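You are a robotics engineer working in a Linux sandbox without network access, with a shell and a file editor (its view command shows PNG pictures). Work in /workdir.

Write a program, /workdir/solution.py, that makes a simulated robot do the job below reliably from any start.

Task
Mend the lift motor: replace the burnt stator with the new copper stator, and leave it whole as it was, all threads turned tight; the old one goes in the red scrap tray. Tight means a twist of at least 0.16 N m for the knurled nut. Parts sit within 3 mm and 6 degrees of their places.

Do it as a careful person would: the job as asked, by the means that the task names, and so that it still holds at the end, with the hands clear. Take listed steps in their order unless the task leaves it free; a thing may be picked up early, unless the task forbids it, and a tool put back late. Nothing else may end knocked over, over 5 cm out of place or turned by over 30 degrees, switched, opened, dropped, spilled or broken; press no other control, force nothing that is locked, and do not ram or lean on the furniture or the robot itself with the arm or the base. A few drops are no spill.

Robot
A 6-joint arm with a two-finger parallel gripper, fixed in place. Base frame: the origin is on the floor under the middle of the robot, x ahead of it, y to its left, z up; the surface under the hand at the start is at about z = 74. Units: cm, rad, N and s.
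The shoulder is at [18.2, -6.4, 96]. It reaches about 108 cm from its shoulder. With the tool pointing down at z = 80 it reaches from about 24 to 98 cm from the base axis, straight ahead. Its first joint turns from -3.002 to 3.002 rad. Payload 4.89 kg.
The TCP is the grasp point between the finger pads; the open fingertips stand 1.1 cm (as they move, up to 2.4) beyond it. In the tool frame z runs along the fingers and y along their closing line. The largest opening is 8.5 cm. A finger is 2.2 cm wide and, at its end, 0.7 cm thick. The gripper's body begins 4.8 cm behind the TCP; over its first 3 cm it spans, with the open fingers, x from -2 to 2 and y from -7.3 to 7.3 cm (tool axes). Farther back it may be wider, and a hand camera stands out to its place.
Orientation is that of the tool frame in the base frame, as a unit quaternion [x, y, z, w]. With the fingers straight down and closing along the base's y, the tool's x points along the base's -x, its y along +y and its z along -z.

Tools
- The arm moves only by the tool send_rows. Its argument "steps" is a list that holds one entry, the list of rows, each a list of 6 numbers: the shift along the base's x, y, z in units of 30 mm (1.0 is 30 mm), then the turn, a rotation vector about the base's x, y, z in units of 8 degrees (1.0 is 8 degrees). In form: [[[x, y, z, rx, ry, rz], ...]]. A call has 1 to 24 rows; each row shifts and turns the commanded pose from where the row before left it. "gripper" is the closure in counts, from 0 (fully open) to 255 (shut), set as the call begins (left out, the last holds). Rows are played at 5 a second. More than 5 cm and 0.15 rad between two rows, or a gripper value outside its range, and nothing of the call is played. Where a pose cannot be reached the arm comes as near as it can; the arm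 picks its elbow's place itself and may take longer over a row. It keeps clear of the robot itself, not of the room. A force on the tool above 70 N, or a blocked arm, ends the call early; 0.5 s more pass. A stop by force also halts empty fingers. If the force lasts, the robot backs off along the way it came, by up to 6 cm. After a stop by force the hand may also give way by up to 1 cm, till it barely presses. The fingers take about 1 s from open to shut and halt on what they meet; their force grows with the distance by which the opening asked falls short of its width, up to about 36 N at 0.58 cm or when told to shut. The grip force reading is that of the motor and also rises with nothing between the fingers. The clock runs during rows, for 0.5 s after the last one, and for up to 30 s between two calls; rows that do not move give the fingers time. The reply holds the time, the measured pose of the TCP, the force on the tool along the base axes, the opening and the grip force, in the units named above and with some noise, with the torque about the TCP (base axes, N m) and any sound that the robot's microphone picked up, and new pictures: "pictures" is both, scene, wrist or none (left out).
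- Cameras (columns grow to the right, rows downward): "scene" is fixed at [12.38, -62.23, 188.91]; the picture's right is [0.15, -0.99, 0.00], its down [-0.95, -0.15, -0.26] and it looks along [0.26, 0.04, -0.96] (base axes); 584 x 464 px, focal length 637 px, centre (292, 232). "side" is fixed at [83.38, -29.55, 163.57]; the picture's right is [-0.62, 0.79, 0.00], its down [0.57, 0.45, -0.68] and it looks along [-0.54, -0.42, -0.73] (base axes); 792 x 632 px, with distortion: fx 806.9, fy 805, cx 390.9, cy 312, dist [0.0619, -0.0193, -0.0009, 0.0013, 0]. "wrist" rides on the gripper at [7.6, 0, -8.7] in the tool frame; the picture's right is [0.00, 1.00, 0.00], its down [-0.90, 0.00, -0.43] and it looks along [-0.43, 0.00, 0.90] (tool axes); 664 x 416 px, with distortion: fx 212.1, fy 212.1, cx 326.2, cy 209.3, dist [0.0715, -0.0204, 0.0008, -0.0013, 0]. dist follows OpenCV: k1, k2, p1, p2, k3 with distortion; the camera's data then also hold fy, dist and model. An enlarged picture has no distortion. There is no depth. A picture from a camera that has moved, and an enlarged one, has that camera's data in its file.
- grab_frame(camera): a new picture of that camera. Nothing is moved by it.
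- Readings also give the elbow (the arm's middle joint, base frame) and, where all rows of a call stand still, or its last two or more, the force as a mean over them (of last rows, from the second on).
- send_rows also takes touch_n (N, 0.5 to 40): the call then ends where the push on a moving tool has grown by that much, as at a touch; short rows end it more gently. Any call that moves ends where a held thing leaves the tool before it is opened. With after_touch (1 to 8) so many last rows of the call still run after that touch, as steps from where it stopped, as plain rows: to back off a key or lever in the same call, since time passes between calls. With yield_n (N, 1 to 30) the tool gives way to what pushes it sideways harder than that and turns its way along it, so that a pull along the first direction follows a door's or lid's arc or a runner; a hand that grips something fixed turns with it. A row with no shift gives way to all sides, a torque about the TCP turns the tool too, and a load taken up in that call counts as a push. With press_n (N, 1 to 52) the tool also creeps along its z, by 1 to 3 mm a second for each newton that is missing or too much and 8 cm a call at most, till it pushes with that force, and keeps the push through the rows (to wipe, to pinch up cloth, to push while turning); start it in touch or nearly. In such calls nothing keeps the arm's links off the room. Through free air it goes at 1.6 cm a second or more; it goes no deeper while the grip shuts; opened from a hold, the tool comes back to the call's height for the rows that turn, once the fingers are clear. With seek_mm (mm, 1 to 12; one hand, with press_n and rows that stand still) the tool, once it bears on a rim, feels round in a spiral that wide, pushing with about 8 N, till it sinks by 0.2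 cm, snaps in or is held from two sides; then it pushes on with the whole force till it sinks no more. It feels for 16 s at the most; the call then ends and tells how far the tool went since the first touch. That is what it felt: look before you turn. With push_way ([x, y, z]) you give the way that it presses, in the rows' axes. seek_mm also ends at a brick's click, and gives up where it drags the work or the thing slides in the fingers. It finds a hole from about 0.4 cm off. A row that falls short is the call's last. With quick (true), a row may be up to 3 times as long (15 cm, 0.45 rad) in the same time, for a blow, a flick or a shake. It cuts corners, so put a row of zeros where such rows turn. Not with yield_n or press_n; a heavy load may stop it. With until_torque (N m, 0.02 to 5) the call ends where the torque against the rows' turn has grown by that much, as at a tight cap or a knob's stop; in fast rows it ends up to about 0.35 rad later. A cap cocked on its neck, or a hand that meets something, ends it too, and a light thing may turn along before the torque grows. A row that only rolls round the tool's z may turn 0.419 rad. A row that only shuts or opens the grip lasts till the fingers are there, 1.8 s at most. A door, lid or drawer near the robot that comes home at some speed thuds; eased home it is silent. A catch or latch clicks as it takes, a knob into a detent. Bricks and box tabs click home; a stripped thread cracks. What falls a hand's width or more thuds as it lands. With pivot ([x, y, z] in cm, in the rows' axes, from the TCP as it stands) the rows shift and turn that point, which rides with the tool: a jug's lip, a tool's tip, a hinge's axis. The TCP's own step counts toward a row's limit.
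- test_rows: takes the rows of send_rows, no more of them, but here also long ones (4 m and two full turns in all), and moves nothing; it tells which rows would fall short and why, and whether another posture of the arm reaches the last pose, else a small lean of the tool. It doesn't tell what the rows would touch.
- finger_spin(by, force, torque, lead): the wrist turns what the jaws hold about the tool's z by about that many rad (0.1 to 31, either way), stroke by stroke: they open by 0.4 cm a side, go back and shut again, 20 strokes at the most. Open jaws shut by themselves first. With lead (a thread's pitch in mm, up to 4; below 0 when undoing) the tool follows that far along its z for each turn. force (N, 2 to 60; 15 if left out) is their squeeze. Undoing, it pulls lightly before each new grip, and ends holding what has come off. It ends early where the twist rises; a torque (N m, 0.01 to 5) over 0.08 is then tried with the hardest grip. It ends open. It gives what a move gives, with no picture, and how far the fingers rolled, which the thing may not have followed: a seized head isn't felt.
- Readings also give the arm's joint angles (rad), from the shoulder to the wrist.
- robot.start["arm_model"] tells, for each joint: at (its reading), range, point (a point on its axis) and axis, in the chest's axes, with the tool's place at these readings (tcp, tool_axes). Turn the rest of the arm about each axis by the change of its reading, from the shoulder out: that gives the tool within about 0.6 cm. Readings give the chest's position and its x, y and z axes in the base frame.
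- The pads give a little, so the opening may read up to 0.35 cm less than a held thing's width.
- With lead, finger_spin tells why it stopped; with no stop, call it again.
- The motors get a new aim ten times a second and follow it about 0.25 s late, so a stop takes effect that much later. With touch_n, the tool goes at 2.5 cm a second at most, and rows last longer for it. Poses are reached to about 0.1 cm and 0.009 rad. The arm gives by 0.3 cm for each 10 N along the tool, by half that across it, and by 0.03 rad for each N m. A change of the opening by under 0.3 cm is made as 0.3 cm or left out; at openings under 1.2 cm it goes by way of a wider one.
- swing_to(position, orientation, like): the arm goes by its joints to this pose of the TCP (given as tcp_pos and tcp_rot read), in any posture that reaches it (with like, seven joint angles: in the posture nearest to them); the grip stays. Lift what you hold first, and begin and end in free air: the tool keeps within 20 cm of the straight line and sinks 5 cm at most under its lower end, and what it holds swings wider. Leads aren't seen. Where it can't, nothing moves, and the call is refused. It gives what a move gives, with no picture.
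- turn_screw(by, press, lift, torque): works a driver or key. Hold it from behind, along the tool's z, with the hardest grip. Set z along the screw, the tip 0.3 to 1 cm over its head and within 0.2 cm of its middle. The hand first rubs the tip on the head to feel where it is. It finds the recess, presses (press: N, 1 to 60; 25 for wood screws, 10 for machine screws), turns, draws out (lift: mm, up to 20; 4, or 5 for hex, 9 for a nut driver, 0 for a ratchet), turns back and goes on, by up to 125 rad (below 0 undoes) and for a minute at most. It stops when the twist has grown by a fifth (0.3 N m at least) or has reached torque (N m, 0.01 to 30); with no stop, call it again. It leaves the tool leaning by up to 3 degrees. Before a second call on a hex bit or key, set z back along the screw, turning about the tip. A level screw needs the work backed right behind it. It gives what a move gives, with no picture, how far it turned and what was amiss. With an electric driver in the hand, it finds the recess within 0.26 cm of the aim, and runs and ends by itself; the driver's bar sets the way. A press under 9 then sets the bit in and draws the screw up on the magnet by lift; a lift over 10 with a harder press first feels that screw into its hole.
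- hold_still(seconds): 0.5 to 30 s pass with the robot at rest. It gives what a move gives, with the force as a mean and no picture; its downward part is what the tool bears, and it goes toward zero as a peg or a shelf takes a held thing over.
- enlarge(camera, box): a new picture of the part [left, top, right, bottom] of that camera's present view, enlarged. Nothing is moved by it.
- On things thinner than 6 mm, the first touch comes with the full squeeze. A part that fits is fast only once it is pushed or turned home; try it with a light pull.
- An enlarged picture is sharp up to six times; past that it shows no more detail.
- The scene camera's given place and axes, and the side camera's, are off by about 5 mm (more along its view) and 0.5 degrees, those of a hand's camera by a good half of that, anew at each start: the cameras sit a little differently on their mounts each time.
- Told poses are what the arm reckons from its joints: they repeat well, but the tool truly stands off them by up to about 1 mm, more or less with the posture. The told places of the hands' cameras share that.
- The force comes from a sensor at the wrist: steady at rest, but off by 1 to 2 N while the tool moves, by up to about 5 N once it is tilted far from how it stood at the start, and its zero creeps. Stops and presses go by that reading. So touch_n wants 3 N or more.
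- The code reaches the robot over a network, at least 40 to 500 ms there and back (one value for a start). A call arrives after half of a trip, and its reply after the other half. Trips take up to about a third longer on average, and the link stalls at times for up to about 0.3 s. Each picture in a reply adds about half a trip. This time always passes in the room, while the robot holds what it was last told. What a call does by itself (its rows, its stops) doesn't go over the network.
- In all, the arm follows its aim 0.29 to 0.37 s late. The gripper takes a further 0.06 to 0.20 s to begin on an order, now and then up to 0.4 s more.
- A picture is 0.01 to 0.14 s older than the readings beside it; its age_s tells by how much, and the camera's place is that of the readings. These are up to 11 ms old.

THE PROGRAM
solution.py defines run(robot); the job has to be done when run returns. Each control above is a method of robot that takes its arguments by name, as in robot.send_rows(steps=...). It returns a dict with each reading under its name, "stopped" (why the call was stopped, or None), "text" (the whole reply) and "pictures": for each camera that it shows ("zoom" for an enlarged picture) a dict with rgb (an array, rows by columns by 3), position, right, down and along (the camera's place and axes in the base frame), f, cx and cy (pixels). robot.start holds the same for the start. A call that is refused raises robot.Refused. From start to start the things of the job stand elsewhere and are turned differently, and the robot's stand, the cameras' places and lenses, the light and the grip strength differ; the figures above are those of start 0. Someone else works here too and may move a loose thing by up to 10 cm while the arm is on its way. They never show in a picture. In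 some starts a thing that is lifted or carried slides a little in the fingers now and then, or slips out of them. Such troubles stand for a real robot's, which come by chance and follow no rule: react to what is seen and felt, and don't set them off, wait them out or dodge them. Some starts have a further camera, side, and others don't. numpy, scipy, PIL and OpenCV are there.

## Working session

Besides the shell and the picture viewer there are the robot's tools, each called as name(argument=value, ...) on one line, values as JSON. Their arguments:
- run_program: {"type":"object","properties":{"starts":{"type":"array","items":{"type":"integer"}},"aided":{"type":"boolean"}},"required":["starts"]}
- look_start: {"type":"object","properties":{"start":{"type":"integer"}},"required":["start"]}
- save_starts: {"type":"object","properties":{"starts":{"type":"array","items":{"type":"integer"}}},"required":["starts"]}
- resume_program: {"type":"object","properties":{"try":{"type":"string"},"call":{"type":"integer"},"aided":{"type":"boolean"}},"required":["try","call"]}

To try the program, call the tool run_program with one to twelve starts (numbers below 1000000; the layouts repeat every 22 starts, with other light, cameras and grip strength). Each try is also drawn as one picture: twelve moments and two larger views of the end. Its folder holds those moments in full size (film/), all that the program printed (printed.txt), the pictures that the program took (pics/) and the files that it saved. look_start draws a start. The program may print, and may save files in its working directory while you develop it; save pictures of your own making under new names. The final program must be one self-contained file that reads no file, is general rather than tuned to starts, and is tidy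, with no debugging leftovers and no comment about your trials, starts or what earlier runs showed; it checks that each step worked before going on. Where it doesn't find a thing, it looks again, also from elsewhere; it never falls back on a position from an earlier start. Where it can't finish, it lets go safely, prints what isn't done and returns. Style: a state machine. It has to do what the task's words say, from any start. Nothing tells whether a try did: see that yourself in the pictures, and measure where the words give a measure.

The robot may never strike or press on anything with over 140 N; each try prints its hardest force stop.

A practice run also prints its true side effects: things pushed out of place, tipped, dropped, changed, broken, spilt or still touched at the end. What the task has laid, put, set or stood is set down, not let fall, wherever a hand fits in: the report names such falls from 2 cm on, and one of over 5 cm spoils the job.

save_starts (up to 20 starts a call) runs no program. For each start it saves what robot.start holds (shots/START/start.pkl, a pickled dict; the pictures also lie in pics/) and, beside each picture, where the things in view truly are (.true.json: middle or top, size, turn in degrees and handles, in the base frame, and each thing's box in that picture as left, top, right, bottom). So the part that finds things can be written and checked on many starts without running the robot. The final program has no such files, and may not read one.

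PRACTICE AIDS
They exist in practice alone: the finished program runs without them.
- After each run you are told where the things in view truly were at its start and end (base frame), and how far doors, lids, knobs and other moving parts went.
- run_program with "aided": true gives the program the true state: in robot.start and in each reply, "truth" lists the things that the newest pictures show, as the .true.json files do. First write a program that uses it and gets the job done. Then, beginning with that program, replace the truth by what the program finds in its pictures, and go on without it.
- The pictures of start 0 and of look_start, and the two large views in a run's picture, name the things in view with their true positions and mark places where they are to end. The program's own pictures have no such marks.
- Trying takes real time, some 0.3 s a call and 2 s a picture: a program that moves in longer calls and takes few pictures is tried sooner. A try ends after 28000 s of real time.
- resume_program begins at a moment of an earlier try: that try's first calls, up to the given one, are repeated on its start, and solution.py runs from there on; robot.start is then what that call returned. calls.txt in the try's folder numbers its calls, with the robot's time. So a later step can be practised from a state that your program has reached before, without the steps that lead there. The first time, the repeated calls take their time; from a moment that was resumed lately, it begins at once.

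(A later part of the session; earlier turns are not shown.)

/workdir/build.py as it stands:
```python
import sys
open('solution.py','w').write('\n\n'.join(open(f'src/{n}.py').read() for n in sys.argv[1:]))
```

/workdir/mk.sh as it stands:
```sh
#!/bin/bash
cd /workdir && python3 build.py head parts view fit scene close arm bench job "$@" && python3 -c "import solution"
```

```bash
cd /workdir && cat src/job.py; cat src/fault.py src/debug.py
```

```text
class State(Enum):
    SURVEY = auto()      # find the motor
    CALIBRATE = auto()   # gauge its height and place, and the wrist camera
    NEXT = auto()        # go on to the next step
    LOCATE = auto()      # look at the step's part: is it where the step wants it?
    EXAMINE = auto()     # look from three sides at a part that does not stand as expected
    SEARCH = auto()      # look for a part all over the table
    GRASP = auto()
    UNSCREW = auto()
    TURN_OVER = auto()   # a quarter turn for a part that is not upright
    PARK = auto()
    SCRAP = auto()
    MOUNT = auto()
    TIGHTEN = auto()
    INSPECT = auto()
    DONE = auto()


STEPS = [(NUT, State.PARK), (PROPELLER, State.PARK), (BELL, State.PARK), (BURNT, State.SCRAP),
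         (COPPER, State.MOUNT), (BELL, State.MOUNT), (PROPELLER, State.MOUNT), (NUT, State.MOUNT)]
BELOW = {NUT: PROPELLER, PROPELLER: BELL, BELL: COPPER}


class Job:
    """One method for each state; each returns the state that follows."""

    def __init__(self, robot):
        self.arm = Arm(robot)
        self.bench = self.overview = self.top = self.table = None
        self.steps = list(STEPS)       # still to do, the present one first
        self.part = self.goal = None
        self.places = {}               # where each part's top face was last
        self.home = {}                 # the spin of each part in the whole motor
        self.pose = None               # of the present part, as last seen
        self.held = None               # the same in the tool frame, its spin against the hand's yaw
        self.workplace = None          # where it is turned over
        self.turning = 0.0             # and at which yaw
        self.rejected = []             # places searched in vain
        self.bumps = []                # yaws and leans at which the hand met something on its way in
        self.put = False               # whether the hand has set the part where the step wants it
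        self.visits = Counter()        # of each state in the present step
        self.setbacks = Counter()      # of each kind in the present step
        self.reworked = False

    def run(self):
        state = State.SURVEY
        while state is not State.DONE:
            self.visits[state] += 1
            if self.visits[state] > (40 if state is State.LOCATE else 20):
                raise GiveUp(f"{state.name} keeps failing")
            try:
                state = getattr(self, state.name.lower())()
            except Slipped:
                state = self.after_slip()
            except Blocked as reason:
                state = self.after_block(reason)

    def may_retry(self, setback, times):
        self.setbacks[setback] += 1
        return self.setbacks[setback] <= times

    def after_slip(self):
        part, off_axis = self.part, apart(self.arm.position, self.bench.axis)
        print(f"The {part.name} slipped out of the fingers.")
        self.places[part] = self.seat() if off_axis < 1.5 else self.on_table(self.arm.position)
        self.put = False
        self.arm.release(part.opening)
        if self.goal is State.MOUNT and part in BELOW and off_axis < 6:
            # It may have struck the part below, which is looked at again once this one is out of the way.
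            self.steps[:0] = [(part, State.PARK), (BELOW[part], State.MOUNT)]
            self.goal = State.PARK
        return State.LOCATE

    def after_block(self, reason):
        if not self.may_retry("blocked", 3):
            raise GiveUp(f"the arm is held up: {reason}")
        print(f"The arm was held up: {reason}")
        if self.part is None:
            return State.SURVEY
        return State.PARK if self.arm.holding else State.LOCATE

    # ---- Places ----

    def seat(self):
        return self.bench.axis + UP * (self.part.seat + self.part.face)

    def on_table(self, place):
        floor = TRAY_FLOOR if self.bench.in_tray(place) else 0.0
        return at(place, self.bench.level + floor + self.part.face)

    def on_shaft(self, face):
        return apart(face, self.bench.axis) < 0.4 and face[2] > self.seat()[2] - 0.6

    def may_be_tray(self, place, margin):
        """The tray's corners are as red and as large as the bell."""
        return self.part is BELL and self.bench.in_tray(place, margin)

    def far(self, place):
        """Whether the upright hand stops well short of a place."""
        return apart(self.arm.within_reach(at(place, self.bench.level + CARRY)), place) > 2.5

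    def viewing_yaw(self, place):
        """Over a far place the camera goes on the outer side of the hand."""
        return self.arm.outward(place) + 2.7 if self.far(place) else self.bench.facing

    def hover(self, place, yaw, height=CARRY, width=None):
        """Brings the upright hand over a place, or as near as it reaches, clear of the motor."""
        arm, level = self.arm, self.bench.level
        arm.rise_to(level + CARRY)
        if abs(arm.lean) > 0.1:
            arm.move(arm.within_reach(arm.aim), lean=0.0)
        arm.move(arm.within_reach(at(place, level + height)), yaw, 0.0, width=width)

    def obstacles(self, but=None):
        """The motor's column and the other parts as balls: middle and radius."""
        bench = self.bench
        balls = [np.r_[bench.axis + z * UP, radius] for z, radius in COLUMN]
        for part, face in self.places.items():
            if part not in (self.part, but):
                span = np.linspace(-11.5, 11.5, 17) if part is PROPELLER else [0.0]
                middle = face - UP * part.thickness / 2
                balls += [np.r_[middle + along * heading(bench.facing), max(part.radius, 1.5)] for along in span]
        return np.array(balls)

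    def lookouts(self, last=None):
        """Wide pictures with the table's colour in them: from over the place `last`, from the fixed
        cameras and from all round the motor; then all that again with the hand turned."""
        bench, along = self.bench, heading(self.bench.facing)
        for swing in (0.0, 1.9):
            if last is not None:
                yield self.look_down(last, swing), self.table
            for view in self.fixed_views():
                yield view, table_colour(view)
            for offset in (8 * bench.front, 25 * along, -25 * along, 28 * bench.front):
                yield self.look_down(bench.axis + offset, swing), self.table

    def look_down(self, place, swing):
        self.hover(place, self.arm.outward(place) + swing, LOOKOUT)
        view = self.arm.frame()
        if not self.arm.holding:
            self.bench.note(view)
        return view

    def fixed_views(self):
        return (self.arm.frame(camera) for camera in ("scene", "side") if camera in self.arm.robot.start["pictures"])

    # ---- Finding the motor ----

    def survey(self):
        arm = self.arm
        arm.rise_to(TABLE + LOOKOUT)
        arm.swing_forward()
        for top in self.motor_sightings():
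            yaw = arm.outward(top)
            arm.move(arm.within_reach(at(top, TABLE + LOOKOUT) - 8 * heading(yaw)), yaw, 0.0, width=8.5)
            view = arm.frame()
            self.table = table_colour(view)
            self.overview, self.top = view.picture, find_motor(view, self.table, TABLE)
            if self.top is not None:
                return State.CALIBRATE
        raise GiveUp("the motor was not found")

    def motor_sightings(self):
        """Where the cameras show the motor, as the arm stands and then from other places."""
        arm, scene = self.arm, View(self.arm.robot.start["pictures"]["scene"])
        middle = scene.origin + scene.axes[2] * (TABLE - scene.origin[2]) / scene.axes[2, 2]
        yaw = arm.outward(middle)
        for side in (None, 0, 30, -30):
            if side is not None:
                place = at(middle, TABLE + LOOKOUT + 5) - 15 * heading(yaw) + side * heading(yaw + TURN / 4)
                arm.move(arm.within_reach(place), arm.outward(place), 0.0)
            for view in chain(self.fixed_views(), [] if side is None else [arm.frame()]):
                top = find_motor(view, table_colour(view), TABLE)
                if top is not None:
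                    yield top

    def calibrate(self):
        arm = self.arm
        view = arm.zoom(self.top, 4)
        pose, quality = sight(view, self.table, NUT, self.top, 2.5)
        if quality < 0.4:
            return State.SURVEY
        top, pictures, yaw = pose.face, [view.picture], arm.outward(pose.face)
        for back, side, up, swing in ((12, 9, 8, 0), (12, -9, 8, 0), (0, 0, 6, -1.6), (0, 0, 6, 1.6)):
            arm.move(top - back * heading(yaw) + side * heading(yaw + TURN / 4) + up * UP, yaw + swing)
            pictures.append(arm.zoom(top, 5).picture)
        arm.move(top + 5 * UP, yaw, width=0.0)
        arm.grip()
        if not arm.move(top, step=0.25, touch=4):
            return State.SURVEY
        top = at(top, arm.position[2] - finger_length(0.0))
        arm.move(top + 3.5 * UP)
        pictures.append(arm.zoom(top, 5).picture)
        arm.release(8.5)
        arm.move(top + 2 * UP, step=1.0, touch=8)
        pictures.append(arm.zoom(top, 4).picture)
        result = solve_lens(pictures, top)
        if result is None:
            return State.SURVEY
        arm.lens, top = result
        overview = arm.wide(self.overview)
        hub = top + UP * (PROPELLER.seat + PROPELLER.face - NUT_TOP)
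        blades = blade_spin(overview, self.table, hub)
        if blades is None:
            return State.SURVEY
        self.bench = Bench(arm, self.table, top, blades)
        self.bench.note(overview)
        self.bench.tray = find_tray(overview, self.table, self.bench.level)
        self.places = {part: self.bench.axis + UP * (part.seat + part.face) for part in (NUT, PROPELLER, BELL, BURNT)}
        self.hover(top, self.bench.facing)
        closer = blade_spin(arm.frame(), self.table, hub)
        self.home[PROPELLER] = blades if closer is None else closer
        return State.NEXT

    # ---- Finding a part ----

    def next(self):
        if self.part is not None:
            self.steps.pop(0)
        self.visits.clear()
        self.setbacks.clear()
        self.put, self.workplace, self.bumps = False, None, []
        if not self.steps:
            return State.INSPECT
        self.part, self.goal = self.steps[0]
        return State.LOCATE if self.part in self.places else State.SEARCH

    def locate(self):
        part, guess = self.part, self.places[self.part]
        self.hover(guess, self.viewing_yaw(guess), width=part.opening)
        wide = self.arm.frame()
        self.bench.note(wide)
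        if self.goal is State.SCRAP and self.bench.in_tray(guess, -3.0):
            self.bench.tray = find_tray(wide, self.table, self.bench.level) or self.bench.tray
        view = self.arm.zoom(guess, 4)
        pose, quality = sight(view, self.table, part, guess, 1.0 if self.on_shaft(guess) else 2.5, free=True)
        if quality < 0.65:
            return State.EXAMINE
        # One picture gives the distance only roughly: the shaft or the table fixes it.
        face, _ = crossing([(view.origin, pose.face), (self.bench.axis, self.bench.axis + UP)])
        if not (self.on_shaft(face) and abs(face[2] - pose.face[2]) < 0.7):
            z = self.on_table(pose.face)[2]
            if abs(pose.face[2] - z) > 0.35 or not lies_flat(pose):
                return State.EXAMINE
            face = view.origin + (pose.face - view.origin) * (z - view.origin[2]) / (pose.face[2] - view.origin[2])
        spin = blade_spin(wide, self.table, face) if part is PROPELLER else pose.spin
        return State.EXAMINE if spin is None else self.judge(Pose(face, UP, spin))

    def examine(self):
        part, guess, level = self.part, self.places[self.part], self.bench.level
        views, wides = [], []
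        anew = 0.3 * (self.visits[State.EXAMINE] % 3 - 1)
        for swing in (-1.5, 1.2, 2.5) if self.far(guess) else (-1.9, 0.0, 1.9):
            self.hover(guess, self.arm.outward(guess) + swing + anew, CARRY + 2)
            views.append(self.arm.zoom(guess, 3))
            wides += [self.arm.frame()] if part is PROPELLER else []
        heights = level + np.arange(1.0, 14.5 if apart(guess, self.bench.axis) < 7 else 5.5)
        if part is PROPELLER:
            pose = propeller_pose(views, wides, self.table, guess, heights)
        else:
            pose = round_pose(views, self.table, level, part, guess, heights, self.obstacles())
        if pose is None or self.mistaken(pose):
            self.rejected.append(guess)
            return State.SEARCH
        return self.judge(pose)

    def mistaken(self, pose):
        """Whether a pose lies in the table, or on the dark, round mount, or on a corner of the tray."""
        part, bench = self.part, self.bench
        middle = part.middle(pose)
        return (pose.face[2] - part.depth(pose.axis) < bench.level - 0.6
                or (apart(middle, bench.axis) < 2.5 and pose.face[2] < self.seat()[2] - 0.6)
                or (self.may_be_tray(middle, 0.0) and not lies_flat(pose)))

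    def search(self):
        bench, part = self.bench, self.part
        for place in self.candidates():
            on_bench = apart(place, bench.axis) < 55 and (place - bench.axis) @ bench.front > -22
            if on_bench and not self.may_be_tray(place, -1.5) and not self.was_rejected(place):
                self.places[part] = self.on_table(place)
                return State.LOCATE
        for place in [self.seat()] + ([self.on_table(bench.tray[0])] if bench.tray else []):
            if not self.was_rejected(place):
                self.places[part] = place
                return State.LOCATE
        if not self.may_retry("lost", 1):
            raise GiveUp(f"the {part.name} was not found")
        self.rejected = []
        return State.SEARCH

    def was_rejected(self, place):
        return any(apart(place, other) < 2.5 for other in self.rejected)

    def candidates(self):
        """Where pictures show the part's colour, and after those, where they show anything of its size."""
        level, pictures = self.bench.level, []
        for view, table in self.lookouts(self.rejected[0] if self.rejected else None):
            pictures.append((view, table))
            yield from find_loose(view, table, level, self.part, self.obstacles(but=PROPELLER), by_colour=True)
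        for view, table in pictures:
            yield from find_loose(view, table, level, self.part, self.obstacles(), by_colour=False)

    def judge(self, pose):
        """What to do with the part, now that it has been seen."""
        part, bench, middle = self.part, self.bench, self.part.middle(pose)
        self.pose, self.places[part], self.rejected = pose, pose.face, []
        on_shaft = self.on_shaft(pose.face)
        if on_shaft and self.goal is not State.MOUNT:
            self.home.setdefault(COPPER if part is BURNT else part, pose.spin)
        if self.goal is State.SCRAP and bench.in_tray(middle, 1.0) and middle[2] < bench.level + 3.2:
< truncated lines 311-429 >
...elf, place, yaw, lean):
        """The TCP's place at which the held part rests on `place`."""
        turn = attitude(yaw, lean)
        pose = Pose(turn.apply(self.held.face), turn.apply(self.held.axis), 0.0)
        return at(place - self.part.middle(pose), place[2] + self.part.depth(pose.axis) - pose.face[2])

    def set_down(self, place, yaw, lean, gap=1.5):
        """Lowers the held part till it touches and lets go, unless it meets something well above `place`."""
        arm, goal = self.arm, self.resting_position(place, yaw, lean)
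        above = at(goal, max(arm.aim[2], goal[2] + 4))
        arm.move(arm.within_reach(above, yaw, lean), yaw, lean)
        arm.move(goal + 4 * UP)
        arm.move(goal - UP, step=0.35, touch=4)
        if arm.position[2] > goal[2] + 1.4 and self.may_retry("obstacle", 2):
            return False
        arm.release(min(2 * self.part.radius + gap, 8.5))
        self.places[self.part] = self.on_table(place)
        self.back_off()
        return True

    def park(self):
        """Sets the part down upright if the hand can lean that far, or else where it can be turned over."""
        arm, bench, part = self.arm, self.bench, self.part
        arm.rise_to(bench.level + CARRY)
        axis = arm.rotation.apply(self.held.axis)
        yaw, lean = arm.yaw, arm.lean - tilt_towards(axis, arm.yaw)
        if part is PROPELLER:
            place = next(bench.spots(5.5, 14, bench.facing))
            yaw = arm.nearest_yaw(place, bench.facing - self.held.spin, TURN / 2, bench.facing)
        elif can_stand(lean):
            place = next(bench.spots(part.radius + 4.5, 14))
            if lean > 0.2:
                yaw = arm.outward(place) + math.copysign(2.7, wrap(yaw - arm.outward(arm.aim)))
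        else:
            place = self.workplace = next(p for p in bench.spots(13, 20) if self.turning_yaw(p) is not None)
            self.turning, lean = self.turning_yaw(place), arm.lean
            yaw = yaw + self.turning - math.atan2(axis[1], axis[0]) if abs(axis[2]) < 0.7 else self.turning
        done = self.set_down(place, yaw, lean if abs(lean) > 0.1 else 0.0)
        bench.take(place, part.radius if done else 6)
        return State.LOCATE if done else State.PARK

    def can_turn(self, place, yaw):
        """Whether the arm reaches both ends of a quarter turn, and the ways to them."""
        return all(self.arm.reaches(at(place, self.bench.level + 4) - 7 * attitude(yaw, lean).apply(UP), yaw, lean)
                   for lean in (LEAN_UP, 0.0, LEAN_DOWN))

    def turning_yaw(self, place):
        """A yaw with reach to spare and room for the camera in a quarter turn at a place, or None."""
        outward = self.arm.outward(place)
        for yaw in (outward - TURN / 4, outward + TURN / 4):
            if (self.bench.taken(place, yaw, (-18, -8), (0, 3.5)) < 0.05
                    and all(self.can_turn(place + 4 * heading(outward), yaw + off) for off in (-0.3, 0.3))):
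                return yaw
        return None

    def turning_grasp(self):
        """The yaw for a quarter turn of the part as it lies, or None if it isn't ready for one."""
        middle, axis = self.part.middle(self.pose), self.pose.axis
        if self.workplace is None or apart(middle, self.workplace) > 4 or axis[2] > 0.5:
            return None
        off = wrap(math.atan2(axis[1], axis[0]) - self.turning, math.pi if self.part.two_tops else TURN)
        yaw = self.turning + (off if axis[2] > -0.7 else 0.0)
        return yaw if abs(yaw - self.turning) < 0.5 and self.can_turn(middle, yaw) else None

    def turn_over(self):
        arm, part, yaw = self.arm, self.part, self.turning_grasp()
        if self.pose.axis[2] > -0.7:
            self.pose = Pose(part.middle(self.pose) + heading(yaw) * part.thickness / 2, heading(yaw), 0.0)
        if self.reach_round(yaw, LEAN_UP, 0.3) and self.take_hold():
            arm.move(arm.aim + 6 * UP, step=1.0)
            if not self.set_down(self.workplace, yaw, LEAN_DOWN, gap=2.0):
                return State.PARK
        return State.LOCATE

    def scrap(self):
        arm, bench = self.arm, self.bench
        arm.rise_to(bench.level + CARRY)
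        tray = None
        if bench.tray is not None:
            self.hover(bench.tray[0], arm.nearest_yaw(bench.tray[0], bench.tray[1] + TURN / 8, TURN / 4, arm.yaw))
            tray = find_tray(arm.frame(), self.table, bench.level)
        if tray is None or apart(tray[0], bench.tray[0]) > 2.5:
            found = (find_tray(view, table, bench.level) for view, table in self.lookouts())
            bench.tray = tray or next(filter(None, found), None)
            if bench.tray is None:
                raise GiveUp("the scrap tray was not found")
            return State.SCRAP
        bench.tray = tray
        floor = at(tray[0], bench.level + TRAY_FLOOR)
        options = [(arm.yaw, 0.0)] + [(arm.outward(floor) + 2.7, lean) for lean in (0.2, 0.35, 0.5)]
        yaw, lean = next((o for o in options if arm.reaches(self.resting_position(floor, *o) + 4 * UP, *o)), options[-1])
        self.put = self.set_down(floor, yaw, lean, gap=1.0)
        return State.LOCATE if self.put else State.SCRAP

    # ---- Rebuilding ----

    def measure_hold(self):
        """Looks at the held part; tells whether it still sits in the fingers as it was taken."""
        arm, part = self.arm, self.part
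        expected = arm.position + arm.rotation.apply(self.held.face)
        view = arm.zoom(expected, 3 if part.radius > 2 else 4)
        pose, quality = sight(view, self.table, part, expected, 1.2, free=True)
        if quality < 0.55:
            return False
        if part is PROPELLER:
            spin = blade_spin(arm.frame(), self.table, pose.face)
            pose = pose._replace(spin=arm.yaw + self.held.spin if spin is None else spin)
        self.note_hold(pose)
        return np.linalg.norm(pose.face - expected) < 0.6 and pose.axis[2] > math.cos(math.radians(4.5))

    def mounting_yaw(self):
        arm, part = self.arm, self.part
        if part.period is None:
            return self.bench.facing
        return arm.nearest_yaw(self.bench.axis, self.home[part] - self.held.spin, part.period, arm.yaw)

    def mount(self):
        arm, bench, part = self.arm, self.bench, self.part
        self.hover(bench.axis, self.mounting_yaw())
        if not self.measure_hold() and self.may_retry("askew", 2):
            return State.PARK
        yaw = self.mounting_yaw()
        bore = attitude(yaw).apply(self.held.face - self.held.axis * part.face / 2)
        goal = self.seat() - UP * part.face / 2 - bore
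        arm.move(goal + UP * (SHAFT_TOP + 0.6 - part.seat), yaw)
        # The nut is on once it is over the shaft's end; the other parts go right down.
        allowed = SHAFT_TOP - 0.3 - part.seat if part is NUT else 0.2
        for attempt in range(4):
            arm.move(at(arm.aim, goal[2] - 0.4), step=0.4, touch=8 + 2 * attempt)
            if arm.position[2] < goal[2] + allowed:
                break
            if attempt == 3:
                return State.PARK
            arm.feel_for_hole()
        self.places[part] = self.seat()
        if part is NUT:
            return State.TIGHTEN
        arm.release(part.opening)
        self.put = True
        return State.LOCATE

    def tighten(self):
        self.arm.holding = False
        self.put = "torque asked" in self.arm.spin(+1, TIGHT)
        return State.LOCATE

    def inspect(self):
        """The nut may have dragged the propeller round; then both are fitted once more."""
        bench = self.bench
        self.hover(bench.axis, bench.facing)
        spin = blade_spin(self.arm.frame(), self.table, self.places[PROPELLER])
        if spin is None or abs(wrap(spin - self.home[PROPELLER], TURN / 2)) < math.radians(4.5):
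            return State.DONE
        self.steps = [(NUT, State.PARK), (PROPELLER, State.MOUNT), (NUT, State.MOUNT)]
        if self.reworked:
            self.steps = self.steps[1:2]
            raise GiveUp("the propeller has turned under the nut")
        self.part, self.reworked = None, True
        return State.NEXT

    def withdraw(self):
        """Sets down whatever is still held and takes the hand clear."""
        arm, bench = self.arm, self.bench
        if bench is None:
            return arm.rise_to(TABLE + LOOKOUT)
        if arm.holding:
            try:
                while self.park() is State.PARK:
                    pass
            except (GiveUp, Blocked):
                arm.move(at(arm.aim, bench.level), step=0.4, touch=4)
                arm.release(self.part.opening)
        self.hover(bench.axis + 15 * bench.front, bench.facing, LOOKOUT)


def run(robot):
    job = Job(robot)
    try:
        job.run()
        print("The motor is mended, its nut is tight, and the burnt stator lies in the scrap tray.")
    except (GiveUp, Blocked) as reason:
        left = ", ".join(f"{goal.name.lower()} the {part.name}" for part, goal in job.steps)
        print(f"Stopped: {reason}. Not done: {left}.")
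    try:
        job.withdraw()
    except (Blocked, Slipped) as reason:
        print(f"The hand could not be taken clear: {reason!r}")

_STARTS = [[-18.3, -75.4, 101.35], [0.45, -52.73, 114.36], [-26.66, -72.85, 114.28], [31.16, -48.02, 104.17], [29.69, -31.51, 107.8], [40.33, -42.56, 109.04], [40.72, -40.29, 110.87], [-1.99, -55.99, 106.74], [19.95, -40.01, 110.9], [38.97, -42.21, 103.45], [-1.92, -49.92, 106.7], [19.9, -43.7, 111.78], [36.57, -27.62, 113.68], [-1.42, -56.09, 106.01], [26.9, -37.69, 110.4], [24.23, -36.41, 106.23], [35.87, -26.76, 112.37], [3.29, -45.01, 107.54], [-0.68, -62.0, 107.19], [56.2, -2.42, 104.82], [40.1, -17.75, 111.98], [58.39, -4.7, 106.18]]
_CASES = {'1': [['nut', 'park', 0, 12, 14, 70, 90]], '3': [['nut', 'mount', 3, 3, 16.5, 40, 90]], '4': [['prop', 'park', 0, 14, 14, -75, 0]], '6': [['prop', 'mount', 2, 3, 16.5, 20, 90]], '7': [['bell', 'park', 0, 12, 14, 70, 90]], '8': [['bell', 'mount', 1.5, 1.5, 16.5, 10, 90]], '9': [['burnt', 'scrap', -8, 10, 14, 70, 90]], '10': [['copper', 'mount', 0, 10, 12, 80, 90]], '11': [['burnt', 'scrap', 1.5, 0, 16.5, 15, 90]], '13': [['copper', 'mount', 2, -1, 16.5, 15, 90]], '16': [['bell', 'mount', -6, 10, 16.5, -60, 0]], '19': [['nut', 'park', 1, 0, 16.5, 20, 90], ['bell', 'mount', 0, 12, 14, 50, 90]]}
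_PARTS = dict(nut=NUT, prop=PROPELLER, bell=BELL, burnt=BURNT, copper=COPPER)
def _faulty(name):
    f = getattr(Job, name)
    def g(self):
        arm, bench = self.arm, self.bench
        if not hasattr(self, 'cases'):
            k = int(np.argmin(np.linalg.norm(np.array(_STARTS) - arm.robot.start['tcp_pos'], axis=1)))
            self.cases = [list(c) for c in _CASES.get(str(k), [])]
        for c in self.cases:
            part, state, along, front, height, tilt, about = c
            if _PARTS[part] is self.part and state == name and arm.holding:
                self.cases.remove(c); note('FAULT', c)
                self.hover(bench.axis + along * heading(bench.facing) + front * bench.front, bench.facing, CARRY)
                axis = heading(bench.facing + math.radians(about)); n = max(1, math.ceil(abs(tilt) / 7.5))
                turn = list(axis * tilt / n / 8); dz = (height - CARRY) / 3 / n
                arm.call('send_rows', steps=[[[0, 0, 0] + turn] * n])
                arm.call('send_rows', steps=[[[0, 0, dz, 0, 0, 0]] * n])
                arm.call('send_rows', steps=[[[0] * 6] * 8], gripper=0)
                arm.call('send_rows', steps=[[[0, 0, -dz, 0, 0, 0]] * n])
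                arm.call('send_rows', steps=[[[0, 0, 0] + [-t for t in turn]] * n])
                arm.rebase(); arm.holding = False
                raise Slipped()
        return f(self)
    setattr(Job, name, g)
for _n in ('park', 'scrap', 'mount'): _faulty(_n)
import pickle as _pickle, sys as _sys, traceback as _tb
_LOG = []; TRUTH = {}
def _keep(name, args, r, tag=''):
    for t in r.get('truth', []): TRUTH[t['name']] = t
    f = _sys._getframe(2); stack = []
    while f and len(stack) < 6: stack.append(f.f_code.co_name); f = f.f_back
    e = dict(n=len([x for x in _LOG if 'r' in x]), name=name, args=args, stack=stack, tag=TAG[0], r={k: v for k, v in r.items() if k != 'pictures'}, pics={})
    for c, p in r.get('pictures', {}).items():
        e['pics'][c] = dict({k: v for k, v in p.items() if k != 'rgb'}, png=cv2.imencode('.png', np.ascontiguousarray(p['rgb'][..., ::-1]), [cv2.IMWRITE_PNG_COMPRESSION, 1])[1])
    _LOG.append(e); return e
TAG = ['']
def note(*a, **k): _LOG.append(dict(note=' '.join(str(np.round(x, 2)) if isinstance(x, (np.ndarray, float)) else str(x) for x in a), **k))
_call = Arm.call
def _logged(self, name, **a):
    r = _call(self, name, **a); _keep(name, a, r)['lens'] = self.lens.copy(); return r
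Arm.call = _logged
NM = {'knurled nut': 'knurled nut', 'propeller': 'lift propeller', 'bell': 'motor bell', 'burnt stator': 'burnt stator', 'copper stator': 'copper stator'}
def _wrapstate(name):
    f = getattr(Job, name)
    def g(self, *a):
        TAG[0] = name + ' ' + (self.part.name if self.part else '')
        note('>', TAG[0], 't', self.arm.state['time_s'], free=None if self.bench is None or name not in ('park', 'grasp') else np.packbits(self.bench.free))
        return f(self, *a)
    setattr(Job, name, g)
for _s in State:
    if _s.name != 'DONE': _wrapstate(_s.name.lower())
def _spy(owner, name, show):
    f = owner[name] if isinstance(owner, dict) else getattr(owner, name)
    def g(*a, **k):
        r = f(*a, **k); note('   ', name, *show(a, r)); return r
    if isinstance(owner, dict): owner[name] = g
    else: setattr(owner, name, g)
def _tr(part):
    t = TRUTH.get(NM[part.name]); return 'TRUE %s yaw %s tilt %s' % (t['centre'], t['yaw'], t['tilt']) if t else ''
_spy(globals(), 'sight', lambda a, r: (r[0].face, np.degrees(r[0].axis[:2]).round(1), 'spin', math.degrees(r[0].spin), 'q', float(r[1]), _tr(a[2])))
_spy(globals(), 'blade_spin', lambda a, r: (r and math.degrees(r), _tr(PROPELLER)))
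_spy(globals(), 'solve_lens', lambda a, r: (r and (r[0].round(3), r[1].round(2)),))
_spy(globals(), 'find_tray', lambda a, r: (r and (r[0].round(1), round(math.degrees(r[1]))), TRUTH.get('red scrap tray')))
_spy(globals(), 'find_loose', lambda a, r: (np.round(r, 1).tolist(), _tr(a[3])))
_spy(globals(), 'fit_outline', lambda a, r: (r and (r.face.round(2), r.axis.round(2)), _tr(a[2])))
_spy(Job, 'judge', lambda a, r: (a[1].face, a[1].axis, r.name))
_spy(Job, 'choose_grasp', lambda a, r: (np.degrees(r).round(), 'facing', math.degrees(a[0].bench.facing)))
_spy(Job, 'measure_hold', lambda a, r: (r, a[0].held.face, np.degrees(a[0].held.axis[:2]).round(1)))
_spy(Job, 'set_down', lambda a, r: (a[1] - a[0].bench.axis, math.degrees(a[2]), math.degrees(a[3]), r))
_run = run
def run(robot):
    _keep('start', {}, robot.start)
    try: _run(robot)
    except Exception: _tb.print_exc(); note('CRASH', _tb.format_exc())
    _pickle.dump(_LOG, open('log.pkl', 'wb'))
```

```bash
cd /workdir && sed -n 305,432p src/job.py
```

```text
        part, bench, middle = self.part, self.bench, self.part.middle(pose)
        self.pose, self.places[part], self.rejected = pose, pose.face, []
        on_shaft = self.on_shaft(pose.face)
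        if on_shaft and self.goal is not State.MOUNT:
            self.home.setdefault(COPPER if part is BURNT else part, pose.spin)
        if self.goal is State.SCRAP and bench.in_tray(middle, 1.0) and middle[2] < bench.level + 3.2:
            # One that fell in is set down properly, if the fingers fit round it.
            fingers_fit = lies_flat(pose) and bench.in_tray(middle, 3.2)
            return State.GRASP if fingers_fit and not self.put and self.visits[State.GRASP] < 4 else State.NEXT
        if not lies_flat(pose):
            return State.GRASP if self.turning_grasp() is None else State.TURN_OVER
        if self.goal is State.PARK:
            on_table = abs(pose.face[2] - bench.level - part.face) < 0.3
            return State.NEXT if on_table and apart(pose.face, bench.axis) > 9 else State.GRASP
        if self.goal is State.MOUNT and on_shaft and (self.put or part is not NUT):
            turned = abs(wrap(pose.spin - self.home[part], part.period)) if part.period else 0.0
            allowed = math.radians(2.5 if self.visits[State.MOUNT] < 3 else 5.0)
            if abs(pose.face[2] - self.seat()[2]) < 0.22 and turned < allowed:
                return State.NEXT
        return State.GRASP

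    # ---- Taking a part ----

    def grip_position(self, yaw, lean, hold):
        """The TCP's place for the pads to meet the part's middle, the fingertips `hold` over its lowest point."""
        part, pose, pad = self.part, self.pose, 0.9
        lowest = pose.face[2] - part.depth(pose.axis)
        contact = part.middle(pose)
        contact[2] = max(contact[2], lowest + hold + 1.1 * math.sin(abs(lean)) + pad * math.cos(lean))
        return contact - attitude(yaw, lean).apply(UP) * (finger_length(2 * part.radius) - pad)

    def grasp_yaws(self):
        """The yaws at which the pads meet the part squarely."""
        part, (_, axis, spin) = self.part, self.pose
        if part is not PROPELLER and -0.9 < axis[2] and not lies_flat(self.pose):
            return math.atan2(axis[1], axis[0]) + np.array([0, math.pi])
        period = part.period or TURN / 24
        return (spin if part.period else self.bench.facing) + np.arange(round(TURN / period)) * period

    def choose_grasp(self, hold):
        """The yaw and lean with the most room for the hand, upright where that reaches."""
        arm, bench, part, pose = self.arm, self.bench, self.part, self.pose
        if self.on_shaft(pose.face) and lies_flat(pose):
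            return min(self.grasp_yaws(), key=lambda yaw: abs(wrap(yaw - bench.facing))), 0.0
        balls, options = self.obstacles(), []
        for yaw, lean in product(self.grasp_yaws(), np.radians([0, 15, 25, 35, 45, 55])):
            goal = self.grip_position(yaw, lean, hold)
            if all(arm.reaches(goal - back * attitude(yaw, lean).apply(UP), yaw, lean) for back in (0, 6)):
                cost = bench.crowding(goal, yaw, lean, part.middle(pose), part.radius, balls)
                cost += 0.15 * abs(wrap(yaw - bench.facing)) + 1.5 * lean + 0.8 * (lean > 0)
                cost += 0.7 * (pose.axis[2] > 0.5 and not can_stand(lean - tilt_towards(pose.axis, yaw)))
                cost += 2 * sum(abs(wrap(yaw - y)) < 0.4 and abs(lean - l) < 0.2 for y, l in self.bumps)
                options.append((cost, yaw, lean))
        if not options:
            raise GiveUp(f"the {part.name} is out of reach")
        return min(options)[1:]

    def reach_round(self, yaw, lean, hold):
        """Brings the open fingers round the part; tells whether they got there."""
        arm, part = self.arm, self.part
        goal, way = self.grip_position(yaw, lean, hold), attitude(yaw, lean).apply(UP)
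        self.hover(goal - 6 * way, yaw, width=part.opening)
        arm.move(goal - 6 * way, lean=lean)
        if arm.move(goal, step=1.0, touch=8):
            if np.linalg.norm(arm.position - goal) > 0.5:
                self.bumps.append((yaw, lean))
                self.back_off()
                return False
            arm.move(arm.aim - way * (finger_length(2 * part.radius) - finger_length(part.opening) + 0.1))
        return True

    def back_off(self):
        arm = self.arm
        arm.move(arm.aim - 5 * attitude(arm.yaw, arm.lean).apply(UP), step=2.0)

    def take_hold(self):
        """Shuts the fingers; tells whether they hold something of the part's width."""
        if abs(self.arm.grip() - 2 * self.part.radius + 0.05) < (0.35 if lies_flat(self.pose) else 0.8):
            self.note_hold(self.pose)
            return True
        self.arm.release(self.part.opening)
        self.back_off()
        return False

    def note_hold(self, pose):
        arm = self.arm
        inverse = arm.rotation.inv()
        self.held = Pose(inverse.apply(pose.face - arm.position), inverse.apply(pose.axis), pose.spin - arm.yaw)

    def grasp(self):
        hold = self.part.hold if lies_flat(self.pose) else 0.3
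        self.put = False
        if not self.reach_round(*self.choose_grasp(hold), hold):
            return State.LOCATE
        if self.part is NUT and self.on_shaft(self.pose.face) and self.pose.face[2] < self.seat()[2] + 1.3:
            return State.UNSCREW
        return self.lift() if self.take_hold() else State.LOCATE

    def lift(self):
        """Takes the held part up and out, unless it is caught. One held askew is parked first."""
        arm = self.arm
        if arm.move(arm.aim + 2 * UP, step=0.4, touch=15):
            arm.release(self.part.opening)
            return State.LOCATE
        leaning = abs(arm.lean) > 0.1
        if leaning:
            self.back_off()
        arm.rise_to(self.bench.level + CARRY)
        return self.goal if not leaning and (lies_flat(self.pose) or self.goal is State.SCRAP) else State.PARK

    def unscrew(self):
        arm = self.arm
        if "come off" not in arm.spin(-1, 0.6 if self.visits[State.UNSCREW] == 1 else 0.9):
            arm.release(NUT.opening)
            return State.LOCATE
        arm.holding = True
        self.held = Pose(UP * (NUT.hold + finger_length(2 * NUT.radius) - NUT.face), -UP, 0.0)
        state = self.lift()
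        if arm.holding:
            arm.move(yaw=self.bench.facing)
        return state

    # ---- Setting a part down ----

    def resting_position(self, place, yaw, lean):
        """The TCP's place at which the held part rests on `place`."""
        turn = attitude(yaw, lean)
        pose = Pose(turn.apply(self.held.face), turn.apply(self.held.axis), 0.0)
```

```bash
cd /workdir && ./mk.sh debug fault && cat seq.py ev.py && ls
```

```text
import pickle,sys,glob,re
AB={'locate':'L','next':'|','grasp':'G','park':'P','mount':'M','examine':'E','search':'S','turn_over':'TURN','survey':'sv','calibrate':'cal','unscrew':'U','scrap':'X','tighten':'T','inspect':'I'}
for d in sorted(glob.glob(f'runs/{sys.argv[1]}_start*'),key=lambda d:int(d.split('start')[1])):
    try: L=pickle.load(open(d+'/log.pkl','rb'))
    except Exception as e: print(d,'no log'); continue
    out=[]
    for e in L:
        if 'note' in e:
            if e['note'].startswith('>'): out.append(AB.get(e['note'].split()[1],e['note'].split()[1]))
            if e['note'].startswith(('CRASH','FAULT')): out.append('<'+e['note'][:5]+'>')
        else:
            s=e['r'].get('stopped') or ''
            if 'left the tool' in s: out.append('<slip>')
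            if 'out of reach' in e['r']['text']: out.append('<reach>')
            if e['args'].get('seek_mm'): out.append('<seek>')
    print(d.split('start')[1],' '.join(out))
import pickle,sys
run=sys.argv[1]; lo=int(sys.argv[2]) if len(sys.argv)>2 else None; N=int(sys.argv[3]) if len(sys.argv)>3 else 30
n=0; k=0; on=False
for e in pickle.load(open(f'runs/{run}/log.pkl','rb')):
    if 'note' in e:
        t=e['note']
        if t.startswith('FAULT') and not lo: on=True
        if lo and n>=lo: on=True
        if not on: continue
        if 'sight' in t and float(t.split(' q ')[1].split()[0])<0.4: continue
        if t.startswith('>'): t='> %d '%n+t[2:].split(' t ')[0]
        print(t[:175].replace('    ',' ')); k+=1
    else:
        n=e['n']; r=e['r']
        if lo and n>=lo: on=True
        if on and 'tcp_pos' in r and (r['stopped'] or 'out of reach' in r['text'] or e['stack'][0]=='grip'):
            print('   ',n,e['stack'][:2],r['tcp_pos'],'w',r['width'],(r['stopped'] or '')[:45],[l[38:120] for l in r['text'].split('\n') if 'out of reach' in l] or ''); k+=1
    if k>=N: break
build.py
cal1.py
cal2.py
col.py
col2.py
dev.py
dv.py
e1.py
e2.py
e3.py
e4.py
e5.py
e6.py
ed.py
ev.py
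ex.py
fix.pkl
geo.py
lib0.py
m.png
mk.sh
mkfault.py
mont.py
ov.py
ov0.png
ov1.png
pics
runs
seq.py
shots
show.py
solution.py
src
src_v1
src_v2
start0
t1.py
t2.py
t3.py
t4.py
t5.py
tr.py
```

run_program(starts=[1,3,4,6,7,8,9,10,11,13,16,19], aided=true)

```text
start 1: the program ran to its end; ended at 809 s after 263 calls; force stops 0; side effects: none; picture: runs/019_start1/film.png
truly, at the start (base frame, cm): copper stator middle [60.9, -58.9, 75.0], turned -165.0 degrees; motor bell middle [48.0, -65.5, 80.5], turned 180.0 degrees; lift propeller middle [48.0, -65.5, 82.9], turned 180.0 degrees; knurled nut middle [48.0, -65.5, 84.7], turned 180.0 degrees; red scrap tray top [27.9, -59.7, 74.4], turned -164.0 degrees
truly, at the end (base frame, cm): copper stator middle [48.0, -65.5, 79.6], turned -151.0 degrees; motor bell middle [48.0, -65.5, 80.5], turned -180.0 degrees; lift propeller middle [48.0, -65.6, 82.9], turned -179.0 degrees; knurled nut middle [48.0, -65.5, 84.7], turned -108.0 degrees; burnt stator middle [28.0, -59.5, 75.4], turned 153.0 degrees; red scrap tray top [27.9, -59.7, 74.4], turned -164.0 degrees; scrap tray middle [27.9, -59.7, 75.2], turned -164.0 degrees; leaflet middle [52.9, -88.4, 87.3], turned -179.0 degrees
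The knurled nut slipped out of the fingers.
The motor is mended, its nut is tight, and the burnt stator lies in the scrap tray.

start 3: the program ran to its end; ended at 1525 s after 840 calls; force stops 0; side effects: mo nut on the floor; picture: runs/019_start3/film.png
truly, at the start (base frame, cm): copper stator middle [51.9, -63.6, 75.0], turned -51.0 degrees; motor bell middle [38.0, -65.5, 80.5], turned 180.0 degrees; lift propeller middle [38.0, -65.5, 82.9], turned 180.0 degrees; knurled nut middle [38.0, -65.5, 84.7], turned 180.0 degrees; red scrap tray top [20.0, -58.8, 74.4], turned -165.0 degrees; scrap tray middle [20.0, -58.8, 75.2], turned -165.0 degrees
truly, at the end (base frame, cm): motor bell middle [38.0, -65.5, 80.5], turned 180.0 degrees; lift propeller middle [38.0, -65.5, 82.9], turned 180.0 degrees; burnt stator middle [20.1, -59.0, 75.4], turned 147.0 degrees; red scrap tray top [20.0, -58.8, 74.4], turned -165.0 degrees; scrap tray middle [20.0, -58.8, 75.2], turned -165.0 degrees; leaflet middle [48.9, -87.5, 87.3], turned -164.0 degrees
The knurled nut slipped out of the fingers.
Stopped: SEARCH keeps failing. Not done: park the knurled nut, mount the propeller, mount the knurled nut.

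start 4: the program ran to its end; ended at 616 s after 258 calls; force stops 0; side effects: none; picture: runs/019_start4/film.png
truly, at the start (base frame, cm): copper stator middle [61.0, -56.2, 75.0], turned 172.0 degrees; motor bell middle [43.0, -65.5, 80.5], turned 180.0 degrees; lift propeller middle [43.0, -65.5, 82.9], turned 180.0 degrees; knurled nut middle [43.0, -65.5, 84.7], turned 180.0 degrees; red scrap tray top [26.6, -59.0, 74.4], turned -175.0 degrees; scrap tray middle [26.6, -59.0, 75.2], turned -175.0 degrees
truly, at the end (base frame, cm): copper stator middle [61.0, -56.2, 75.0], turned 172.0 degrees; motor bell middle [43.0, -65.5, 80.5], turned 178.0 degrees; lift propeller middle [44.6, -57.9, 74.7], turned 175.0 degrees; knurled nut middle [42.7, -53.8, 75.4], turned -157.0 degrees; red scrap tray top [26.6, -59.0, 74.4], turned -175.0 degrees; scrap tray middle [26.6, -59.0, 75.2], turned -175.0 degrees
The propeller slipped out of the fingers.
Stopped: GRASP keeps failing. Not done: park the propeller, park the bell, scrap the burnt stator, mount the copper stator, mount the bell, mount the propeller, mount the knurled nut.

start 6: the program ran to its end; ended at 985 s after 507 calls; force stops 0; side effects: none; picture: runs/019_start6/film.png
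truly, at the start (base frame, cm): copper stator middle [69.8, -60.6, 75.0], turned -93.0 degrees; motor bell middle [48.0, -65.5, 80.5], turned 180.0 degrees; lift propeller middle [48.0, -65.5, 82.9], turned 180.0 degrees; knurled nut middle [48.0, -65.5, 84.7], turned 180.0 degrees; red scrap tray top [25.3, -60.7, 74.4], turned -179.0 degrees; scrap tray middle [25.3, -60.7, 75.2], turned -179.0 degrees
truly, at the end (base frame, cm): 
The propeller slipped out of the fingers.
The propeller slipped out of the fingers.
Stopped: GRASP keeps failing. Not done: mount the propeller, mount the knurled nut.

start 7: the program ran to its end; ended at 883 s after 304 calls; force stops 0; side effects: none; picture: runs/019_start7/film.png
truly, at the start (base frame, cm): copper stator middle [57.7, -69.3, 75.0], turned -81.0 degrees; motor bell middle [48.0, -65.5, 80.5], turned 180.0 degrees; lift propeller middle [48.0, -65.5, 82.9], turned 180.0 degrees; knurled nut middle [48.0, -65.5, 84.7], turned 180.0 degrees; red scrap tray top [35.4, -69.6, 74.4], turned 177.0 degrees; blade carton middle [-2.0, -80.5, 77.0], turned 90.0 degrees
truly, at the end (base frame, cm): copper stator middle [48.0, -65.5, 79.6], turned -60.0 degrees; motor bell middle [48.0, -65.5, 80.5], turned -45.0 degrees; lift propeller middle [47.9, -65.5, 82.9], turned 179.0 degrees; knurled nut middle [48.0, -65.5, 84.7], turned 13.0 degrees; burnt stator middle [35.1, -69.4, 75.4], turned -141.0 degrees; red scrap tray top [35.4, -69.6, 74.4], turned 177.0 degrees; scrap tray middle [35.4, -69.6, 75.2], turned 177.0 degrees
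The bell slipped out of the fingers.
The motor is mended, its nut is tight, and the burnt stator lies in the scrap tray.

start 8: the program ran to its end; ended at 714 s after 225 calls; force stops 0; side effects: none; picture: runs/019_start8/film.png
truly, at the start (base frame, cm): copper stator middle [60.9, -54.4, 75.0], turned 121.0 degrees; motor bell middle [48.0, -65.5, 80.5], turned 180.0 degrees; lift propeller middle [48.0, -65.5, 82.9], turned 180.0 degrees; knurled nut middle [48.0, -65.5, 84.7], turned 180.0 degrees; red scrap tray top [36.2, -57.4, 74.4], turned -143.0 degrees; scrap tray middle [36.2, -57.4, 75.2], turned -143.0 degrees
truly, at the end (base frame, cm): copper stator middle [48.0, -65.5, 79.6], turned 120.0 degrees; motor bell middle [48.0, -65.6, 80.5], turned -135.0 degrees; lift propeller middle [48.0, -65.5, 82.9], turned -180.0 degrees; knurled nut middle [48.0, -65.5, 84.7], turned 165.0 degrees; burnt stator middle [36.5, -57.5, 75.4], turned 171.0 degrees; red scrap tray top [36.2, -57.4, 74.4], turned -143.0 degrees; scrap tray middle [36.2, -57.4, 75.2], turned -143.0 degrees; leaflet middle [46.9, -89.4, 87.3], turned 175.0 degrees
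The bell slipped out of the fingers.
The motor is mended, its nut is tight, and the burnt stator lies in the scrap tray.

start 9: the program ran to its end; ended at 781 s after 221 calls; force stops 0; side effects: none; picture: runs/019_start9/film.png
truly, at the start (base frame, cm): copper stator middle [47.9, -80.7, 75.0], turned 7.0 degrees; motor bell middle [38.0, -70.5, 80.5], turned 180.0 degrees; lift propeller middle [38.0, -70.5, 82.9], turned 180.0 degrees; knurled nut middle [38.0, -70.5, 84.7], turned 180.0 degrees; red scrap tray top [18.6, -72.4, 74.4], turned -155.0 degrees
truly, at the end (base frame, cm): copper stator middle [38.0, -70.5, 79.6], turned 29.0 degrees; motor bell middle [38.0, -70.5, 80.5], turned 180.0 degrees; lift propeller middle [37.9, -70.5, 82.9], turned -180.0 degrees; knurled nut middle [38.0, -70.5, 84.7], turned -94.0 degrees; burnt stator middle [18.5, -72.5, 75.4], turned -21.0 degrees; red scrap tray top [18.6, -72.4, 74.4], turned -155.0 degrees; scrap tray middle [18.6, -72.4, 75.2], turned -155.0 degrees
The burnt stator slipped out of the fingers.
The motor is mended, its nut is tight, and the burnt stator lies in the scrap tray.

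start 10: the program ran to its end; ended at 725 s after 225 calls; force stops 0; side effects: none; picture: runs/019_start10/film.png
truly, at the start (base frame, cm): copper stator middle [67.2, -70.5, 75.0], turned -148.0 degrees; motor bell middle [48.0, -65.5, 80.5], turned 180.0 degrees; lift propeller middle [48.0, -65.5, 82.9], turned 180.0 degrees; knurled nut middle [48.0, -65.5, 84.7], turned 180.0 degrees; red scrap tray top [27.4, -62.4, 74.4], turned -146.0 degrees; blade carton middle [-2.0, -80.5, 77.0], turned 90.0 degrees
truly, at the end (base frame, cm): 
The copper stator slipped out of the fingers.
The copper stator slipped out of the fingers.
The bell slipped out of the fingers.
The motor is mended, its nut is tight, and the burnt stator lies in the scrap tray.

start 11: the program ran to its end; ended at 763 s after 226 calls; force stops 0; side effects: none; picture: runs/019_start11/film.png
truly, at the start (base frame, cm): copper stator middle [34.2, -70.4, 75.0], turned -35.0 degrees; motor bell middle [43.0, -70.5, 80.5], turned 180.0 degrees; lift propeller middle [43.0, -70.5, 82.9], turned 180.0 degrees; knurled nut middle [43.0, -70.5, 84.7], turned 180.0 degrees; red scrap tray top [21.0, -76.7, 74.4], turned 157.0 degrees
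truly, at the end (base frame, cm): copper stator middle [43.0, -70.5, 79.6], turned -30.0 degrees; motor bell middle [43.0, -70.5, 80.5], turned 180.0 degrees; lift propeller middle [43.0, -70.5, 82.9], turned -180.0 degrees; knurled nut middle [43.0, -70.5, 84.7], turned 139.0 degrees; burnt stator middle [20.8, -76.5, 75.4], turned 111.0 degrees; red scrap tray top [21.0, -76.7, 74.4], turned 157.0 degrees; scrap tray middle [21.0, -76.7, 75.2], turned 157.0 degrees
The burnt stator slipped out of the fingers.
The motor is mended, its nut is tight, and the burnt stator lies in the scrap tray.

start 13: the program ran to its end; ended at 829 s after 256 calls; force stops 0; side effects: none; picture: runs/019_start13/film.png
truly, at the start (base frame, cm): copper stator middle [58.4, -77.8, 75.0], turned 116.0 degrees; motor bell middle [38.0, -80.5, 80.5], turned 180.0 degrees; lift propeller middle [38.0, -80.5, 82.9], turned 180.0 degrees; knurled nut middle [38.0, -80.5, 84.7], turned 180.0 degrees; red scrap tray top [16.9, -72.9, 74.4], turned -144.0 degrees; scrap tray middle [16.9, -72.9, 75.2], turned -144.0 degrees
truly, at the end (base frame, cm): 
The copper stator slipped out of the fingers.
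The copper stator slipped out of the fingers.
The motor is mended, its nut is tight, and the burnt stator lies in the scrap tray.

start 16: the program ran to its end; ended at 908 s after 267 calls; force stops 0; side effects: none; picture: runs/019_start16/film.png
truly, at the start (base frame, cm): copper stator middle [66.1, -60.7, 75.0], turned -40.0 degrees; motor bell middle [53.0, -65.5, 80.5], turned 180.0 degrees; lift propeller middle [53.0, -65.5, 82.9], turned 180.0 degrees; knurled nut middle [53.0, -65.5, 84.7], turned 180.0 degrees; red scrap tray top [27.9, -65.9, 74.4], turned 159.0 degrees
truly, at the end (base frame, cm): copper stator middle [53.0, -65.5, 79.6], turned -30.0 degrees; motor bell middle [53.0, -65.6, 80.5], turned 89.0 degrees; lift propeller middle [52.9, -65.5, 82.9], turned -180.0 degrees; knurled nut middle [53.0, -65.5, 84.7], turned -177.0 degrees; burnt stator middle [28.1, -65.9, 75.4], turned -153.0 degrees; red scrap tray top [27.9, -66.0, 74.4], turned 159.0 degrees; scrap tray middle [27.9, -66.0, 75.2], turned 159.0 degrees
The bell slipped out of the fingers.
The motor is mended, its nut is tight, and the burnt stator lies in the scrap tray.

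start 19: the program ran to its end; ended at 1052 s after 332 calls; force stops 0; side effects: none; picture: runs/019_start19/film.png
truly, at the start (base frame, cm): copper stator middle [68.8, 54.6, 75.0], turned 60.0 degrees; motor bell middle [65.5, 43.0, 80.5], turned -90.0 degrees; lift propeller middle [65.5, 43.0, 82.9], turned -90.0 degrees; knurled nut middle [65.5, 43.0, 84.7], turned -90.0 degrees; red scrap tray top [64.6, 28.6, 74.4], turned -58.0 degrees; blade carton middle [80.5, -7.0, 77.0], turned -180.0 degrees; scrap tray middle [64.6, 28.6, 75.2], turned -58.0 degrees
truly, at the end (base frame, cm): copper stator middle [65.5, 43.0, 79.6], turned 60.0 degrees; motor bell middle [65.5, 43.0, 80.5], turned -90.0 degrees; lift propeller middle [65.5, 43.0, 82.9], turned -90.0 degrees; knurled nut middle [65.5, 43.0, 84.7], turned -12.0 degrees; burnt stator middle [64.5, 28.6, 75.4], turned -105.0 degrees; red scrap tray top [64.6, 28.6, 74.4], turned -58.0 degrees; scrap tray middle [64.6, 28.6, 75.2], turned -58.0 degrees
The knurled nut slipped out of the fingers.
The bell slipped out of the fingers.
The motor is mended, its nut is tight, and the burnt stator lies in the scrap tray.
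```

```bash
cd /workdir && python3 seq.py 019
```

```text
1 sv cal | L G U <FAULT> L E G P L E TURN L E TURN L | L G P L | L G P L | L G X L | S L G L E G M L | L G M L | L G M L | L G M T L | I
3 sv cal | L G U P L | L G P L | L G P P P L | L G X L | S L G M L | L G M L | L G M L | L G <FAULT> L E S L E S L E S L E S L E S L E S L E S L E S L E S L E S L E S L E S L E S L E S L E S L E S L E S L E S S L E S L E
4 sv cal | L G U P L | L G <FAULT> L E S L G L G L G L G L G L G L G L G L G L G L G L G L G L G L G L G L G L G L G L
6 sv cal | L G U P L | L G P L | L G P L | L G X L | S L G M L | L G M L | L G <FAULT> L E S L | L | L G <slip> L G L G L G P L G P L G P L G P L G P <slip> L G P L G P L G L E S L G P L G P L G P L G P L G P L G P L G P L G P L G P L
7 sv cal | L G U P L | L G P L | L G <FAULT> L E G P L E TURN L E TURN L | L G X L | S L G L E G P L G M L | L G M L | L G M L | L E G P L G M T L | I
8 sv cal | L G U P L | L G P L | L G P L | L G X L | S L G M L | L G <FAULT> L E G P L | L | L G M L | L G M L | L G M T L | I
9 sv cal | L G U P L | L G P L | L G P L | L G <FAULT> L E G X L | S L G P L G M L | L G M L | L G M L | L G M T L | I
10 sv cal | L G U P L | L G P L | L G P L | L G X L | S L G P <slip> L G <FAULT> L G M L | L G <slip> L G M <seek> L | L G M L | L G M T L | I
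11 sv cal | L G U P L | L G P L | L G P L | L G <FAULT> L E S L G X L | S L G M L | L G M L | L G M <seek> L | L G L E G M T L | I
13 sv cal | L G U P L | L G P L | L G P L | L G X L | S L G P L G <FAULT> L E S L G P L G <slip> L G M L | L G M L | L G M L | L G M T L | I
16 sv cal | L G U P L | L G P L | L G P L | L G X L | S L G M L | L G <FAULT> L E S L E G L E G P L E TURN L G M L | L G M L | L G M T L | I
19 sv cal | L G U <FAULT> L E G P L | L G P L | L G P L | L G X L | S L G M L | L G <FAULT> L E G P L E TURN L E TURN L G M L | L G M L | L E G P L E G P L G M T L | I
```

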